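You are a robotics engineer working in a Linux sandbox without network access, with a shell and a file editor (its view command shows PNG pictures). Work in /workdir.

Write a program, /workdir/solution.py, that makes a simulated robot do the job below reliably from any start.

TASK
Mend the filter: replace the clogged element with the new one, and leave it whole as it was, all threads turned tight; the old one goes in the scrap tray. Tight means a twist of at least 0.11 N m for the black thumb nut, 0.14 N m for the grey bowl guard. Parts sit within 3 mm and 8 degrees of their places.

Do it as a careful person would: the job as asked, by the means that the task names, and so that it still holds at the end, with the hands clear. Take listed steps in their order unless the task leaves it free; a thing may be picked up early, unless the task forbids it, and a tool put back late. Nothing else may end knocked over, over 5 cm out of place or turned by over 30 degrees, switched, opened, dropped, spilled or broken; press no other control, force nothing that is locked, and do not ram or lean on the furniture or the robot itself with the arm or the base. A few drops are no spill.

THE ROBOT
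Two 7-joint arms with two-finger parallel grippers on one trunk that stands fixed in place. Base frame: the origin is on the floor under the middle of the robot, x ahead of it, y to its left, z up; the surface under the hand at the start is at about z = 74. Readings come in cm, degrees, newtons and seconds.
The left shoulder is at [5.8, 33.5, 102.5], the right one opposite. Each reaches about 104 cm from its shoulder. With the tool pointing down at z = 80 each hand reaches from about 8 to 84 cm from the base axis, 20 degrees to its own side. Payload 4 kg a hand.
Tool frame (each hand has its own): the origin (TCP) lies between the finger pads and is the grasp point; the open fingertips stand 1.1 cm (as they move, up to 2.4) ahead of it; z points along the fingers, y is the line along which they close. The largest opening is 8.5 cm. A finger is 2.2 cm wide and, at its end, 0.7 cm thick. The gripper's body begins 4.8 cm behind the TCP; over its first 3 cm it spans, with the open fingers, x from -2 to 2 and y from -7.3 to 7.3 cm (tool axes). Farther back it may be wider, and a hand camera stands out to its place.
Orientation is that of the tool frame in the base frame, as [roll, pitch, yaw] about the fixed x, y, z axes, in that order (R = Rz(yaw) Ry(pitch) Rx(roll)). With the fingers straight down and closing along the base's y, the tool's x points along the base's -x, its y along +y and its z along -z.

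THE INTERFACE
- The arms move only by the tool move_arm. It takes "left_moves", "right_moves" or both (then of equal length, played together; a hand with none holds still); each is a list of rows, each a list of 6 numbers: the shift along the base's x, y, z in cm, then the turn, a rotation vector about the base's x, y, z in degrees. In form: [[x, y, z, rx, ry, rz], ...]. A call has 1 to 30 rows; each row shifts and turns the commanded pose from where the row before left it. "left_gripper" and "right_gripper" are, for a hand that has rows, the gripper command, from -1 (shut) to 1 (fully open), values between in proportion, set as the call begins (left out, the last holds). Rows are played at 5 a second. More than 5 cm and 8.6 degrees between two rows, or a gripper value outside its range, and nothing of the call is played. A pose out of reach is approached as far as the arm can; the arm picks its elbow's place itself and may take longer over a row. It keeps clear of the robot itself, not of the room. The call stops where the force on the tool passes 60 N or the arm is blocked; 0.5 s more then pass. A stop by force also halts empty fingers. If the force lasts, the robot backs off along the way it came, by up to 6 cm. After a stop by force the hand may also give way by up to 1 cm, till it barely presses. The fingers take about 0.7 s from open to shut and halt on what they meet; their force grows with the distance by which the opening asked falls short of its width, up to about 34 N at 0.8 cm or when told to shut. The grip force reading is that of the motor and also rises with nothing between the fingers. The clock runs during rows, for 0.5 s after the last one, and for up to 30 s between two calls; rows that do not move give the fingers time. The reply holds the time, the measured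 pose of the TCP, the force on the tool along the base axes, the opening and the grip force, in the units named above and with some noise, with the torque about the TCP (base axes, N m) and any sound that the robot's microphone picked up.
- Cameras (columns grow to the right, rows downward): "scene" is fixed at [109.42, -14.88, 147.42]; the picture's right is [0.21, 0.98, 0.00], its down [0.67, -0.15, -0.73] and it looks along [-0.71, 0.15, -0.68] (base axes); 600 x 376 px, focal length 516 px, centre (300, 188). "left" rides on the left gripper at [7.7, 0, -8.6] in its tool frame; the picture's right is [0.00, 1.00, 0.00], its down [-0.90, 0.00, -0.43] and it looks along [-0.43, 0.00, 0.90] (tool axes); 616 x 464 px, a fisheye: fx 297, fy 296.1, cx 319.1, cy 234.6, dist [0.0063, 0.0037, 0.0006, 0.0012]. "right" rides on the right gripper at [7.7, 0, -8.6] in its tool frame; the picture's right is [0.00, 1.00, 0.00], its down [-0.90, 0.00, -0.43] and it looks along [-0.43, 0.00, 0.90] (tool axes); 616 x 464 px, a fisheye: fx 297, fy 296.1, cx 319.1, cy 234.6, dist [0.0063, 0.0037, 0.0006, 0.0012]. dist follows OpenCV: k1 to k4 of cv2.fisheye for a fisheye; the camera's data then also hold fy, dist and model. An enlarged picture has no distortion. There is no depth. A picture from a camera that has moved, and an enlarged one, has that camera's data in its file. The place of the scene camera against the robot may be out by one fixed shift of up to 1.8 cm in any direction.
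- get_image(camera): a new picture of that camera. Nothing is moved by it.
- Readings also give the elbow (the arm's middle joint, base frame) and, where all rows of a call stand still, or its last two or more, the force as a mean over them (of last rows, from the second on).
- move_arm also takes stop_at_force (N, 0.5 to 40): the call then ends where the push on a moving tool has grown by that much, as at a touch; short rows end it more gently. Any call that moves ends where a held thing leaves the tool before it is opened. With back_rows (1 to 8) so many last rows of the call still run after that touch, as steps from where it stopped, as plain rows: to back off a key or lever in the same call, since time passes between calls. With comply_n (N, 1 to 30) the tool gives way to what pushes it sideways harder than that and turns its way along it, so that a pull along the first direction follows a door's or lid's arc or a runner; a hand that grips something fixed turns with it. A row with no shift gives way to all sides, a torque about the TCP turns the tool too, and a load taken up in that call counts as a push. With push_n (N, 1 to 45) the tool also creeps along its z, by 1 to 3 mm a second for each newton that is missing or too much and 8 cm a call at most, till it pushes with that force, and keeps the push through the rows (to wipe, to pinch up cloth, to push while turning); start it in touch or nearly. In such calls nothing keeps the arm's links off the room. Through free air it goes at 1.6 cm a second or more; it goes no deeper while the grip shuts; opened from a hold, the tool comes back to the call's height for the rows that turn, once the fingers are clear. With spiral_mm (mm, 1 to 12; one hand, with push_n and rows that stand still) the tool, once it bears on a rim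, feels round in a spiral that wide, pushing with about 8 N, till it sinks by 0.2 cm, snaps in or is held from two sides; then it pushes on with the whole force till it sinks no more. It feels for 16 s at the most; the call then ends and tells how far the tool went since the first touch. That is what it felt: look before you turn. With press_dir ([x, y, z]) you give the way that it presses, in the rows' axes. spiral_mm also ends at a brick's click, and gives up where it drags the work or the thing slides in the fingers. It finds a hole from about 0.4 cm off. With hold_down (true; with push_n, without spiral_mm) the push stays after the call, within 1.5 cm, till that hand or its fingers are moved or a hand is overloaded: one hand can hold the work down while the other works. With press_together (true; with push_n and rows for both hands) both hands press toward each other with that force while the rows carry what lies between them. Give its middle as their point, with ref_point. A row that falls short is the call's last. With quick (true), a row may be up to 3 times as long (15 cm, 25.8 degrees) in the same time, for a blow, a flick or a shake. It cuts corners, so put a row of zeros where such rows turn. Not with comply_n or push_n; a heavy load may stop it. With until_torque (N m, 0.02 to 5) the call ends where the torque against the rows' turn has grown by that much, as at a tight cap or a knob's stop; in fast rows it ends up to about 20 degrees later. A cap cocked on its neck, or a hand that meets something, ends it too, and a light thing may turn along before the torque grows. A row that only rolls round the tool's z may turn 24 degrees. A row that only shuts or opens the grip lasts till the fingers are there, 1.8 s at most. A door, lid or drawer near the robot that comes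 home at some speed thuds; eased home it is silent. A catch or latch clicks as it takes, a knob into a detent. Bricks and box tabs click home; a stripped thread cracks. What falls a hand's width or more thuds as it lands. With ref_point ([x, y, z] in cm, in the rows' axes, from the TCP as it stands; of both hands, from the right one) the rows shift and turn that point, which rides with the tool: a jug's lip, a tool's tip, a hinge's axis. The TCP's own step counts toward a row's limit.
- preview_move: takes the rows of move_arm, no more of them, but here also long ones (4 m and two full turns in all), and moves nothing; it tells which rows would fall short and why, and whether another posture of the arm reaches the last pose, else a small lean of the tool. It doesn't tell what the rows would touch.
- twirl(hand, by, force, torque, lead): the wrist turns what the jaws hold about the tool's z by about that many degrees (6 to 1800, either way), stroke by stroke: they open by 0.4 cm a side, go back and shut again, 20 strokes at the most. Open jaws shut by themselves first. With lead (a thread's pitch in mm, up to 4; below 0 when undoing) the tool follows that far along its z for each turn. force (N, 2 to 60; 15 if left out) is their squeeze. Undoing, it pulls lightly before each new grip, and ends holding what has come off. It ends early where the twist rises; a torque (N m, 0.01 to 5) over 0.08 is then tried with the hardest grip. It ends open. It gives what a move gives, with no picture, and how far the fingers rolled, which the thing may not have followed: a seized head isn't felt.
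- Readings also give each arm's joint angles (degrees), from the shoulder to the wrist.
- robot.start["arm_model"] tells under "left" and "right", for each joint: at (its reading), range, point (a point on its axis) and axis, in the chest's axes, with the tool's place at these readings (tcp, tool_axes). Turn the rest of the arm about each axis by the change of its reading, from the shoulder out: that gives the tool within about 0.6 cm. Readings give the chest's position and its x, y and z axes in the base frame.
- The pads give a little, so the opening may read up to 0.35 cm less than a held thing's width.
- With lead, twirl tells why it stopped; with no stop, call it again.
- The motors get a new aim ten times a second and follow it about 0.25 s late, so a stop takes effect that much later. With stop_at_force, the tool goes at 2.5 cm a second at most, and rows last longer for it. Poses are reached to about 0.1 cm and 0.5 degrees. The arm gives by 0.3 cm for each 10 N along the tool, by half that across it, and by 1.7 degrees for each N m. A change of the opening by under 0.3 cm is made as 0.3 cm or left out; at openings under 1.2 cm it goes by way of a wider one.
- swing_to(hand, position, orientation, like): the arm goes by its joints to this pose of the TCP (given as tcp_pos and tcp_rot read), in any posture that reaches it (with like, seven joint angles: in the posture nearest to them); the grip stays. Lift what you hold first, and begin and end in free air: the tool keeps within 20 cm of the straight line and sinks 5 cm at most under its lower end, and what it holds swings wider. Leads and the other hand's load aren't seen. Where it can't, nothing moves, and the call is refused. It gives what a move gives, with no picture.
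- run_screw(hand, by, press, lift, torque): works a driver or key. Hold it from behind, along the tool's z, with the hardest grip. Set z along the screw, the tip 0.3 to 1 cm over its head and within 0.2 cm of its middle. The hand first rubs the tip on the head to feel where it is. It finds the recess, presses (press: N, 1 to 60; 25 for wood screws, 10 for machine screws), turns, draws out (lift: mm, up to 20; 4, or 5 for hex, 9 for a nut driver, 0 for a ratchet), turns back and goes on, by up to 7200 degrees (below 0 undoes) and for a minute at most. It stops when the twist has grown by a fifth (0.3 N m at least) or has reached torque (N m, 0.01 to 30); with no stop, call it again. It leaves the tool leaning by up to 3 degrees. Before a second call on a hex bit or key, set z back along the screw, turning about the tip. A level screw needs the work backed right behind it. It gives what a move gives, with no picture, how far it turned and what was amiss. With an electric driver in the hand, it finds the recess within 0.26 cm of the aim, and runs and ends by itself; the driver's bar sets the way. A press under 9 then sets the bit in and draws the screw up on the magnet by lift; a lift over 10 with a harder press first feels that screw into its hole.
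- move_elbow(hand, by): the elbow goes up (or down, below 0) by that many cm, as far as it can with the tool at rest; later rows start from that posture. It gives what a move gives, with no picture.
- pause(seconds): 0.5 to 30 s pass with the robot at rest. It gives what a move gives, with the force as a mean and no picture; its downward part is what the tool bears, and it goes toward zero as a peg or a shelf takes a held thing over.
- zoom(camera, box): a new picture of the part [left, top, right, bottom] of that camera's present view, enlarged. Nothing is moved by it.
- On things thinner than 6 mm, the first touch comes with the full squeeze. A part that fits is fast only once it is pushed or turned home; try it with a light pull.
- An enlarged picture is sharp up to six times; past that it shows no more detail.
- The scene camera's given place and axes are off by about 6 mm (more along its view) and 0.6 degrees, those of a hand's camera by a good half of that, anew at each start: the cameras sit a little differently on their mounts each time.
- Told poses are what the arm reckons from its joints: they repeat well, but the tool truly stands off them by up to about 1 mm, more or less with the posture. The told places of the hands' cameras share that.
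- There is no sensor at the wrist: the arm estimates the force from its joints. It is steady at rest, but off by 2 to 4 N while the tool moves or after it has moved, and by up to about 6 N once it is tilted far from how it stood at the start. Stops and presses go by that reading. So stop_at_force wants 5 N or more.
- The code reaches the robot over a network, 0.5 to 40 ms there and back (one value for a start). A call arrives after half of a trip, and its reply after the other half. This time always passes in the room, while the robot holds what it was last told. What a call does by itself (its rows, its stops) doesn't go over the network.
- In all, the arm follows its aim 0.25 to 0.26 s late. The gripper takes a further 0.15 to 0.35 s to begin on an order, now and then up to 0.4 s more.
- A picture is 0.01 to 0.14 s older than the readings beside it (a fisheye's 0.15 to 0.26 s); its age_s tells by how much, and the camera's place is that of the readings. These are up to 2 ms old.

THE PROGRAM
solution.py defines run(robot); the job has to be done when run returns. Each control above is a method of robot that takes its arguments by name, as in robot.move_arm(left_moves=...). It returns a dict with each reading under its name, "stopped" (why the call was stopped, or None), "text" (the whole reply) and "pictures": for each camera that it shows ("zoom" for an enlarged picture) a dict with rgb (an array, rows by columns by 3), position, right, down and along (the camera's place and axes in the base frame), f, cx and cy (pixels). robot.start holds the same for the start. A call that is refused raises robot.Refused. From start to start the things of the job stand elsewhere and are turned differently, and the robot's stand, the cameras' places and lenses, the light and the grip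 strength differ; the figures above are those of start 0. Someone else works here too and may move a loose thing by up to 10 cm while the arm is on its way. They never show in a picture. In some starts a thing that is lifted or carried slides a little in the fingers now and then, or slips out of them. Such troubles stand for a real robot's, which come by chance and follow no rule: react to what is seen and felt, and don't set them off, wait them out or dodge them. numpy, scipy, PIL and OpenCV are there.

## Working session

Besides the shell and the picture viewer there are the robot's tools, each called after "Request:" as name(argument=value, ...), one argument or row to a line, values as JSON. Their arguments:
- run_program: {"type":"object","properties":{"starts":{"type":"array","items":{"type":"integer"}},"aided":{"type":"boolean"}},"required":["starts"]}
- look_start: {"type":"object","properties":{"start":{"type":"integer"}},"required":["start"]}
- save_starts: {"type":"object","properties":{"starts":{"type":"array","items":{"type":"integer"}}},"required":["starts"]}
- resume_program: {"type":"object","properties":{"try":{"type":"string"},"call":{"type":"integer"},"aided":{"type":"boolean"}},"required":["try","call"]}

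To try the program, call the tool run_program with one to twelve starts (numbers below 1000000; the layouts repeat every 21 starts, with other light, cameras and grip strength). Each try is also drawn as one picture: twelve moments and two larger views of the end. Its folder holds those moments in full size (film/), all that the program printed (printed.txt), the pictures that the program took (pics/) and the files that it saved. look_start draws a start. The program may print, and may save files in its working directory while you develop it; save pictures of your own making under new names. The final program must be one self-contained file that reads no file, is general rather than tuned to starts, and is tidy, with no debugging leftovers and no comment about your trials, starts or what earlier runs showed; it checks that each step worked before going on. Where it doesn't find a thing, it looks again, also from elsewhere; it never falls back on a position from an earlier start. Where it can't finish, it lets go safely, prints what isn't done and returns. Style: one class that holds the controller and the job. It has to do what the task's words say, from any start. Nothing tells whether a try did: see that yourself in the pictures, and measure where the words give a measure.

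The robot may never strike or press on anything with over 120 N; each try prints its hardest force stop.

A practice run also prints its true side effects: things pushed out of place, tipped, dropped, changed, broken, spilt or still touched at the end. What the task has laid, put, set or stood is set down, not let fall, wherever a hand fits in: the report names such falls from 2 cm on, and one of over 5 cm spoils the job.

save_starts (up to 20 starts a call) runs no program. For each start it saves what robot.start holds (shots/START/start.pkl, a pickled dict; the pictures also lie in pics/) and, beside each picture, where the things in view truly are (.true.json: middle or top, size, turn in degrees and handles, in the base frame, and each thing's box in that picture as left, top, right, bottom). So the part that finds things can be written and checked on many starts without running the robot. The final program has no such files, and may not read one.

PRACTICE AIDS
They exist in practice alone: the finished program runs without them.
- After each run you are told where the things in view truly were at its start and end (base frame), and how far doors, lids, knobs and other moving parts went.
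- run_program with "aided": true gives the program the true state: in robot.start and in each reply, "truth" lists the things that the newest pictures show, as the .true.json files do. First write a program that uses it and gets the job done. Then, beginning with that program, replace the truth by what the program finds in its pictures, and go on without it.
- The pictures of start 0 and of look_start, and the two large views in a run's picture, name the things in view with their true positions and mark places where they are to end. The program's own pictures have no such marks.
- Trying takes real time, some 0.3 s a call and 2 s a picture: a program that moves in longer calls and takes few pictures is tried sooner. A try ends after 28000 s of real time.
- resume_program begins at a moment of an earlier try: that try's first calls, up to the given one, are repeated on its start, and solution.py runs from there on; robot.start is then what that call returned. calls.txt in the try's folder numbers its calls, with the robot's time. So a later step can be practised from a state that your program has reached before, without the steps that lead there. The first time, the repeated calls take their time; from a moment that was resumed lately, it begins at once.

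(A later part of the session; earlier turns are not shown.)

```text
got clear filter cover t 491.5 [50.18, -3.44, 80.67] yaw 124 F [-1.5, 0.0, 1.0] Tz 0.04 w 4.0 35.3 j7 96.5 el [29.3, -14.61, 132.32] 
  held clear filter cover gripped t 491.5 off [-0.05 -0.02  0.07] tilt 0 w 4.0
  held clear filter cover over filter t 495.2 off [-0.03 -0.01  0.06] tilt 0 w 4.0
in clear filter cover err 0.00 t 501.7 [65.75, -7.71, 85.27] yaw 138 F [1.2, -0.5, -0.5] Tz 0.05 w 4.0 35.7 j7 117.4 el [37.8, -18.38, 125.91] stopped in row 17 (right hand): the force on the tool changed by as mu
   {'name': 'clear filter cover', 'centre': [65.8, -7.7, 83.0], 'size': [4.0, 4.0, 8.8], 'yaw': -21.0, 'tilt': 0, 'foot_top_z': [78.6, 87.4]}
got grey bowl guard t 514.6 [69.48, -26.83, 80.84] yaw 96 F [1.1, 0.4, -1.8] Tz 0.09 w 4.76 35.8 j7 97.0 el [40.91, -26.88, 125.09] 
  held grey bowl guard gripped t 514.6 off [0.12 0.03 0.04] tilt 0 w 4.76
  held grey bowl guard over filter t 518.5 off [0.16 0.04 0.08] tilt 0 w 4.76
in grey bowl guard err 0.01 t 525.3 [65.84, -7.89, 86.05] yaw 138 F [-0.7, -2.6, 2.0] Tz 0.12 w 4.76 35.7 j7 118.0 el [37.89, -18.61, 125.9] 
tight t 572.8 [65.8, -7.75, 85.52] yaw -101 F [2.3, 1.8, -1.3] Tz 0.25 w 4.76 34.8 j7 -99.7 el [34.6, -7.98, 120.72] 
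   {'name': 'grey bowl guard', 'centre': [65.8, -7.8, 82.7], 'size': [5.6, 5.6, 7.8], 'yaw': -178.0, 'tilt': 0, 'foot_top_z': [78.8, 86.6]}

start 17: the program ran to its end; ended at 555 s after 345 calls; force stops 0; side effects: none; picture: runs/018_start17/film.png
truly, at the start (base frame, cm): new element middle [68.7, -8.4, 75.6], turned 23.0 degrees; blue baffle middle [65.8, -14.9, 83.4], turned -45.0 degrees; clear filter cover middle [65.8, -14.9, 83.0], turned -45.0 degrees; grey bowl guard middle [65.8, -14.9, 82.7], turned -45.0 degrees; clogged element middle [65.8, -14.9, 81.4], turned -45.0 degrees; scrap tray top [62.3, -26.4, 74.4], turned 137.0 degrees
truly, at the end (base frame, cm): new element middle [65.7, -14.9, 81.4], turned 90.0 degrees; clear filter cover middle [65.8, -14.9, 83.0], turned -15.0 degrees; black thumb nut middle [65.8, -14.9, 84.5], turned 154.0 degrees; grey bowl guard middle [65.8, -14.9, 82.7], turned -178.0 degrees; clogged element middle [62.3, -26.3, 76.0], turned -55.0 degrees; scrap tray top [62.3, -26.4, 74.4], turned 137.0 degrees; scrap tray middle [62.3, -26.4, 75.4], turned 137.0 degrees; leaflet middle [82.4, 1.0, 87.3], turned -41.0 degrees
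.4 [65.82, -14.88, 85.48] yaw 132 F [-1.0, -0.2, 0.9] Tz 0.12 w 3.08 25.0 j7 91.5 el [42.6, -35.1, 123.1] stopped in row 8 (right hand): the force on the tool changed by as muc
   {'name': 'blue baffle', 'centre': [65.8, -14.9, 83.4], 'size': [3.1, 3.1, 0.9], 'yaw': -21.0, 'tilt': 0, 'foot_top_z': [83.0, 83.9]}
got black thumb nut t 334.9 [52.35, -17.08, 76.57] yaw 109 F [-0.5, -0.1, 1.2] Tz 0.06 w 2.24 24.7 j7 53.8 el [39.2, -37.0, 128.0] 
  held black thumb nut gripped t 334.9 off [-0.04  0.04  0.02] tilt 0 w 2.24
  held black thumb nut over filter t 338.4 off [-0.04 -0.02  0.01] tilt 0 w 2.24
in black thumb nut err -0.02 t 340.6 [65.75, -14.84, 87.05] yaw 132 F [0.1, -1.2, 0.7] Tz 0.17 w 2.24 25.1 j7 92.2 el [42.28, -34.99, 123.67] stopped in row 4 (right hand): the force on the tool changed by as muc
tight t 458.3 [65.76, -14.83, 86.41] yaw -107 F [-2.7, -1.3, 1.1] Tz 0.23 w 2.28 24.4 j7 -96.6 el [35.2, -9.61, 121.78] 
   {'name': 'black thumb nut', 'centre': [65.8, -14.9, 84.5], 'size': [2.3, 2.3, 1.2], 'yaw': 154.0, 'tilt': 0, 'foot_top_z': [83.9, 85.1]}
got clear filter cover t 476.7 [45.96, -12.11, 80.65] yaw 118 F [0.2, -0.2, 0.7] Tz 0.0 w 3.91 23.9 j7 100.3 el [26.99, -18.6, 136.0] 
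  held clear filter cover gripped t 476.7 off [-0.    0.03  0.05] tilt 0 w 3.91
  held clear filter cover over filter t 480.5 off [0.02 0.01 0.46] tilt 1 w 3.91
in clear filter cover err 0.43 t 486.7 [65.79, -14.89, 85.68] yaw 132 F [-0.6, -0.6, 0.9] Tz 0.09 w 3.91 24.6 j7 120.8 el [37.29, -21.19, 128.11] stopped in row 17 (right hand): the force on the tool changed by as mu
   {'name': 'clear filter cover', 'centre': [65.8, -14.9, 83.0], 'size': [4.0, 4.0, 8.8], 'yaw': -15.0, 'tilt': 0, 'foot_top_z': [78.6, 87.4]}
got grey bowl guard t 499.7 [71.53, -36.09, 80.79] yaw 87 F [0.8, -0.4, -0.5] Tz 0.05 w 4.77 24.6 j7 98.4 el [42.71, -30.9, 122.99] 
  held grey bowl guard gripped t 499.7 off [-0.01 -0.02 -0.01] tilt 0 w 4.77
  held grey bowl guard over filter t 503.8 off [ 0.01  0.   -0.06] tilt 0 w 4.77
in grey bowl guard err -0.05 t 509.2 [65.74, -14.86, 85.94] yaw 132 F [-0.8, 0.1, 0.1] Tz 0.16 w 4.77 24.6 j7 120.4 el [37.2, -21.29, 128.19] stopped in row 20 (right hand): the force on the tool changed by as mu
tight t 552.4 [65.78, -14.78, 85.53] yaw -107 F [-2.8, 0.8, 0.1] Tz 0.44 w 4.77 24.9 j7 -97.4 el [35.29, -10.29, 122.48] 
   {'name': 'grey bowl guard', 'centre': [65.8, -14.9, 82.7], 'size': [5.6, 5.6, 7.8], 'yaw': -178.0, 'tilt': 0, 'foot_top_z': [78.8, 86.6]}

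start 19: the program ran to its end; ended at 86 s after 52 calls; force stops 0; side effects: none; picture: runs/018_start19/film.png
truly, at the start (base frame, cm): new element middle [49.0, 4.6, 75.6], turned -49.0 degrees; clear filter cover middle [57.0, -4.0, 83.0], turned 0.0 degrees; grey bowl guard middle [57.0, -4.0, 82.7], turned 0.0 degrees; clogged element middle [57.0, -4.0, 81.4], turned 0.0 degrees; scrap tray top [36.0, -1.0, 74.4], turned 0.0 degrees; scrap tray middle [36.0, -1.0, 75.4], turned 0.0 degrees; leaflet middle [52.6, 20.3, 87.3], turned 3.0 degrees
truly, at the end (base frame, cm): new element middle [49.0, 4.6, 75.6], turned -49.0 degrees; clear filter cover middle [57.0, -4.0, 83.0], turned -1.0 degrees; black thumb nut middle [57.0, -4.0, 84.5], turned 0.0 degrees; grey bowl guard middle [57.0, -4.0, 83.1], turned -136.0 degrees; clogged element middle [57.0, -4.0, 81.4], turned 0.0 degrees; scrap tray top [36.0, -1.0, 74.4], turned 0.0 degrees; leaflet middle [52.6, 20.3, 87.3], turned 3.0 degrees; scrap tray middle [36.0, -1.0, 75.4], turned 0.0 degrees
{'nut': array([ 49., -15.]), 'baffle': array([ 61., -17.]), 'cover': array([ 41., -14.]), 'guard': array([ 70., -17.])}
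 pull 717 dz 0.00 t 65.1 [57.04, -4.03, 86.01] yaw 154 F [2.4, -0.9, -4.8] Tz -0.12 w 4.75 29.4 j7 94.8 el [41.71, -30.3, 124.69] 
 pull 956 dz 0.33 t 79.2 [57.03, -4.03, 86.43] yaw 154 F [-0.8, 0.3, -2.1] Tz -0.07 w 4.75 29.8 j7 95.5 el [41.2, -30.2, 125.32] 
got grey bowl guard t 79.2 [57.03, -4.03, 86.43] yaw 154 F [-0.8, 0.3, -2.1] Tz -0.07 w 4.75 29.8 j7 95.5 el [41.2, -30.2, 125.32] 
   STOP 81.8 stopped in row 10 (right hand): the held thing left the tool; the commanded pose is now the measured one
LOST grey bowl guard t 81.8 [57.0, -3.98, 95.34] yaw 154 F [1.1, 0.4, -0.3] Tz 0.07 w 3.7 0.0 j7 99.7 el [38.78, -29.71, 128.59] stopped in row 10 (right hand): the held thing left the tool; the comm
  at once {'name': 'grey bowl guard', 'centre': [57.0, -4.0, 83.1], 'size': [5.6, 5.6, 7.8], 'yaw': -136.0, 'tilt': 0, 'foot_top_z': [79.2, 87.0]}
  later {'name': 'grey bowl guard', 'centre': [57.0, -4.0, 83.1], 'size': [5.6, 5.6, 7.8], 'yaw': -136.0, 'tilt': 0, 'foot_top_z': [79.2, 87.0]}
```

```bash
cd /workdir; ls; ls dev runs; cat dev/aided.py
```

```text
dev
pics
runs
shots
solution.py
start0
dev:
aided.py
base.py
e1.py
e2.py
e3.py
e4.py
e5.py
e6.py
e7.py
e8.py
e9.py
geo.py
mont.py

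runs:
003_start4
004_start4
005_start4
006_start4
007_start4
008_start4
009_start4
010_start4
011_start4
012_start4
013_start4
014_start4
015_start4
016_start4
017_start0
017_start7
018_start1
018_start10
018_start11
018_start13
018_start17
018_start19
018_start2
018_start3
018_start5
018_start6
018_start8
018_start9
import numpy as np, cv2, json
from types import SimpleNamespace as NS
from scipy.spatial.transform import Rotation as Rot
TABLE=74.0
def down(yaw,lean=0,head=0):
    c,s=np.cos(np.radians(yaw)),np.sin(np.radians(yaw))
    R=np.array([[c,s,0],[s,-c,0],[0,0,-1.]])
    h=np.radians(head)
    return Rot.from_rotvec(np.radians(lean)*np.array([np.sin(h),-np.cos(h),0])).as_matrix()@R
def project(p,X):
    d=np.asarray(X,float)-p['position']; x,y,z=d@p['right'],d@p['down'],d@p['along']
    r=np.hypot(x,y)+1e-9; th=np.arctan2(r,z); k=p['dist']
    t=th*(1+k[0]*th**2+k[1]*th**4+k[2]*th**6+k[3]*th**8)
    return np.stack([p['cx']+p['f']*t*x/r,p['cy']+p['fy']*t*y/r],-1)
P=dict(guard=NS(name='grey bowl guard',w=4.8,h=7.8,seat=4.8,grip=6.8,pitch=.2,turns=2,over=13.4,top=7.8),
 cover=NS(name='clear filter cover',w=4.0,h=8.8,seat=4.6,grip=6.6,over=11.1,top=7.6),
 nut=NS(name='black thumb nut',w=2.3,h=1.2,seat=9.9,grip=2.55,pitch=.1,turns=6,over=10.8,top=1.2),
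 baffle=NS(name='blue baffle',w=3.1,h=.9,seat=9.0,grip=2.5,over=10.8,top=.9),
 old=NS(name='clogged element',w=2.5,h=3.2,seat=5.8,grip=3.4,over=10.8,top=3.2),
 new=NS(name='new element',w=2.5,h=3.2,seat=5.8,grip=3.4,over=10.8,top=3.2))
class Lost(Exception): pass
class J:
    def __init__(s,robot):
        s.r=robot; s.truth={}; s.log=[]; s.held=None; s.take(robot.start)
        s.aim=s.p; s.aimR=s.R; s.yaw=180.; s.lean=0; s.head=0
        c=robot.start['pictures']['right']; s.cam=dict(c); R=s.R
        s.camt={k:R.T@(c[k]-(s.p if k=='position' else 0)) for k in('position','right','down','along')}
    def take(s,r):
        if 'right_tcp_pos' in r: s.last=r
        for t in r.get('truth') or []:
            if 'centre' in t: s.truth[t['name']]=t
        ex={k:v for k,v in r.items() if not k.startswith(('left','right','chest','text','truth','pictures','clock','stopped','arm_m','taken')) and 'times;' not in k}
        if ex: print('   EXTRA',r.get('clock'),ex)
        return r
    p=property(lambda s:np.array(s.last['right_tcp_pos'],float))
    R=property(lambda s:Rot.from_euler('xyz',s.last['right_tcp_rot'],degrees=True).as_matrix())
    w=property(lambda s:s.last['right_grip_width'])
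    def sh(s,tag):
        r=s.last; print(tag,'t',r['clock'],r['right_tcp_pos'],'yaw %.0f'%s.yaw,'F',r['right_force'],'Tz',r['right_wrist_torque'][2],'w',s.w,r['right_finger_force'],'j7',r['right_joint angles'][6],'el',r['right_elbow'],(r['stopped'] or '')[:70])
    def rows(s,rows,**k):
        while rows:
            part,rows=rows[:30],rows[30:]
            r=s.take(s.r.move_arm(right_moves=[[float(v) for v in x] for x in part],**k))
            if r['stopped']:
                s.aim=s.p; s.aimR=s.R
                if 'as much as was asked' not in r['stopped']: print('   STOP',r['clock'],r['stopped'])
                break
            for x in part:
                s.aim=s.aim+x[:3]; s.aimR=Rot.from_rotvec(x[3:],degrees=True).as_matrix()@s.aimR
        if s.held and s.w<s.held.w-.5:
            h=s.held; s.held=None; s.sh('LOST '+h.name); raise Lost(h)
        return r
    def go(s,p,yaw=None,lean=None,head=None,step=3.5,still=0,**k):
        a=np.array([s.yaw,s.lean,s.head],float)
        b=np.array([s.yaw if yaw is None else yaw,s.lean if lean is None else lean,s.head if head is None else head],float)
        if s.lean==0: a[2]=b[2]
        d=np.array(p,float)-s.aim
        n=int(max(1,np.ceil(np.linalg.norm(d)/step),np.ceil((abs(b-a)[:2].sum())/7.5)))
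        rows=[]; R0=s.aimR
        for i in range(1,n+1):
            R1=down(*(a+(b-a)*i/n)); rows.append([*(d/n),*Rot.from_matrix(R1@R0.T).as_rotvec(degrees=True)]); R0=R1
        s.yaw,s.lean,s.head=b
        return s.rows(rows+[[0]*6]*still,**k)
    def settle(s,p):
        R=down(s.yaw,s.lean,s.head)
        for i in range(3):
            d=np.array(p)-s.p; f=Rot.from_matrix(R@s.R.T).as_rotvec(degrees=True)
            if np.linalg.norm(d)<.05 and np.linalg.norm(f[:2])<.3: break
            s.rows([[*d,*f]]); s.aim=np.array(p,float); s.aimR=R
    def roll(s,deg,dz=0,**k):
        n=int(np.ceil(abs(deg)/23.9)); s.yaw+=deg
        return s.rows([[0,0,dz/n,0,0,deg/n]]*n,**k)
    def grip(s,w): return s.rows([[0]*6],right_gripper=float(np.clip(w/8.5*2-1,-1,1)))
    def note(s,tag,r):
        s.take(r); s.log.append(dict(tag=tag,p=s.last['right_tcp_pos'],rot=s.last['right_tcp_rot'],w=s.w,t=s.last['clock'],truth=r.get('truth')))
        json.dump(s.log,open('log.json','w'))
    def pic(s,tag,cam='right'): s.note(tag,s.r.get_image(camera=cam))
    def zoom(s,tag,X,rad):
        c=dict(s.cam); R=s.R
        for k,v in s.camt.items(): c[k]=R@v+(s.p if k=='position' else 0)
        u=project(c,X); h=max(40,rad/np.linalg.norm(X-c['position'])*297)
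        s.note(tag,s.r.zoom(camera='right',box=[int(v) for v in(max(0,u[0]-h),max(0,u[1]-h),min(616,u[0]+h),min(464,u[1]+h))]))
    def T(s,part): return s.truth[part.name]
    def inhand(s,part,tag):
        s.zoom('held %s %s'%(part.name,tag),s.p+[0,0,part.top-part.grip],part.w/2+1)
        t=s.T(part); d=s.R.T@(np.array(t['centre'])-s.p)
        print('  held',part.name,tag,'t',s.last['clock'],'off',(d-[0,0,part.grip-part.h/2]).round(2),'tilt',t['tilt'],'w',s.w)
    def heading(s,xy): return np.degrees(np.arctan2(xy[1]+33,xy[0]-6))
    def lift_off(s,part):
        F=s.F; H=s.heading(F); z=TABLE+part.seat+part.grip
        s.go([*F,max(z+4,90)],H+90,still=2,right_gripper=(part.w+2)/4.25-1); s.zoom('on '+part.name,np.array([*F,TABLE+part.seat+part.top]),part.w/2+1)
        if hasattr(part,'pitch'):
            s.go([*F,z+1],H-115); s.go([*F,z],step=1); done=0
            for k in range(14):
                s.settle([*F,z]); s.grip(0); s.roll(239,part.pitch*239/360); done+=239; z+=part.pitch*239/360
                if done>part.turns*360-30:
                    z0=s.p[2]; s.rows([[0,0,.12,0,0,0]]*3+[[0]*6]*2); s.sh(' pull %d dz %.2f'%(done,s.p[2]-z0))
                    if s.p[2]-z0>.22 and s.last['right_force'][2]>-3.5: break
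                    s.rows([[0,0,-.12,0,0,0]]*3)
                s.grip(part.w+1.2); s.roll(-239)
        else:
            s.go([*F,z],step=1.5); s.settle([*F,z]); s.grip(0)
        s.held=part; s.sh('got '+part.name)
        s.go([*F,TABLE+part.over+1.2+part.grip],step=1.2,still=2); s.inhand(part,'lifted')
    def put(s,part,xy,floor=TABLE):
        z=floor+part.grip
        s.go([*xy,s.aim[2]],s.heading(xy)+90 if floor==TABLE else None,step=3); s.go([*xy,z+1.5],step=3,still=2); s.inhand(part,'over table')
        s.go([*xy,z-.5],step=.3,stop_at_force=5); s.sh('down'); s.held=None
        s.grip(part.w+1.6); s.go([*xy,92],step=3,still=2)
    def fetch(s,part):
        xy=np.array(s.T(part)['centre'][:2])
        for k in range(4):
            H=s.heading(xy); reach=np.hypot(xy[0]-6,xy[1]+33); lean=0 if reach<71 else np.degrees(np.arcsin((reach-70)/31))
            d=xy-s.F; yaw=H+90
            if np.linalg.norm(d)<10:
                a=np.degrees(np.arctan2(d[1],d[0])); yaw=H+(a-H+180)%360-180; yaw=np.clip(yaw,H-150,H+150)
            if lean: yaw=H
            s.go([*xy,90],yaw,lean,H,still=2,right_gripper=(part.w+2)/4.25-1); s.pic('far '+part.name)
            t=s.T(part); new=np.array(t['centre'][:2])
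            if t['tilt']>10: print('TIPPED',t); s.pic('tipped','scene'); raise SystemError
            if np.linalg.norm(new-xy)>.5: print('  MOVED(far)',part.name,xy,new); xy=new; continue
            xy=new; foot=t['foot_top_z'][0]
            s.go([*xy,foot+part.h+4.5],still=2); s.zoom('near '+part.name,np.array([*xy,foot+part.top]),part.w/2+1.2)
            new=np.array(s.T(part)['centre'][:2])
            if np.linalg.norm(new-xy)>.5: print('  MOVED(near)',part.name,xy,new); xy=new; s.go([*s.aim[:2],90]); continue
            g=np.array([*xy,foot+part.grip-2.])-2*down(s.yaw,s.lean,s.head)[:,2]
            s.go(g,step=1,stop_at_force=8); s.settle(g); s.grip(0); s.sh('got '+part.name)
            if abs(s.w-part.w)<.3: s.held=part; s.off=s.p-[*xy,foot]; s.inhand(part,'gripped'); return
            s.grip(part.w+2); s.go([*s.aim[:2],90])
        raise SystemError
    def fit(s,part):
        F=np.array([*s.F,0])+s.off; up=lambda z:F+[0,0,TABLE+z]
        s.go([*s.aim[:2],up(part.over+1.2)[2]],step=3); s.go(up(part.over+1.2),None if s.lean else s.heading(s.F)+115,step=3,still=2); s.inhand(part,'over filter')
        s.settle(up(part.over+1.2))
        rest=part.seat+getattr(part,'pitch',0)*getattr(part,'turns',0)
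        s.go(up(rest-.5),step=.5,stop_at_force=6); s.sh('in %s err %.2f'%(part.name,s.p[2]-up(rest)[2]))
        if hasattr(part,'pitch'):
            z=s.p[2]-.1; s.rows([[0,0,-.1,0,0,0]]); s.held=None
            for k in range(int((part.turns*360+60)/239)+1):
                if k: s.grip(part.w+1.2); s.roll(239); s.settle([*s.F,z+.05]); s.grip(0)
                s.roll(-239,-part.pitch*239/360); z-=part.pitch*239/360; z=max(z,up(part.seat)[2]-.05)
            s.sh('tight')
        s.held=None; s.grip(part.w+1.6); s.go([*s.aim[:2],max(s.aim[2]+4,90)],still=2); s.zoom('fitted '+part.name,np.array([*s.F,TABLE+part.seat+part.top]),part.w/2+1); print('  ',s.T(part))
    def run(s):
        s.F=F=np.array(s.T(P['guard'])['centre'][:2]); fy=np.radians(s.T(P['guard'])['yaw'])
        u=np.array([np.cos(fy),np.sin(fy)]); v=np.array([-u[1],u[0]])
        d=np.array([24,33,116])-s.last['left_tcp_pos']
        s.take(s.r.move_arm(left_moves=[[*map(float,d/10),0,0,6]]*10))
        s.go([48,-6,108],180,10,0,still=2); s.pic('survey')
        H=s.heading(F)
        s.go([*F,96],H+135,0,0,still=2); s.pic('above')
        for a,z in((135,94),(45,90),(-45,94),(-135,90)):
            s.go([*F,z],H+a,still=2); s.pic('round'); s.zoom('calib',np.array([*F,86.6]),3.4)
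        tray=np.array(s.truth['scrap tray']['centre'][:2]); E=np.array(s.T(P['new'])['centre'][:2])
        spots={}; obst=[(F,13.5),(tray,13),(E,9)]
        C=[F+a*u+b*v for a in np.arange(-25,20,1.) for b in np.arange(-14,3,1.) if (b<-9 or abs(a)>13) and np.linalg.norm(F+a*u+b*v-tray)>11.5]
        C=sorted([c for c in C if np.hypot(c[0]-6,c[1]+33)<66],key=lambda c:np.linalg.norm(c-F))
        for k in('nut','baffle','cover','guard'):
            for sc in(1,.85,.7):
                ok=[c for c in C if all(np.linalg.norm(c-o)>r*sc for o,r in obst)]
                if ok: break
            spots[k]=ok[0]; obst.append((ok[0],8 if k=='nut' else 10.5))
        print(spots)
        for k in('guard','cover','nut','baffle','old'):
            s.lift_off(P[k])
            for t in range(3):
                try:
                    if not s.held: s.fetch(P[k]); s.go([*s.aim[:2],92])
                    if k=='old':
                        s.go([*tray,92],s.heading(tray)+90,still=2); s.pic('tray'); new=np.array(s.truth['scrap tray']['centre'][:2])
                        if np.linalg.norm(new-tray)>.5: print('  MOVED tray',tray,new); tray=new
                        s.put(P[k],tray,74.4); s.pic('in tray')
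                    else: s.put(P[k],spots[k])
                    break
                except Lost: s.after(P[k])
        for k in('new','baffle','nut','cover','guard'):
            for t in range(3):
                try: s.fetch(P[k]); s.fit(P[k]); break
                except Lost: s.after(P[k])
        s.pic('end')
    def after(s,part):
        s.pic('lost'); print('  at once',s.T(part)); s.take(s.r.pause(seconds=2)); s.pic('lost','scene'); s.go([*s.aim[:2],94],still=2); s.pic('lost'); print('  later',s.T(part))
def run(robot):
    j=J(robot)
    try: j.run()
    except Lost as e: j.after(e.args[0])
    except SystemError: print('gave up')
```

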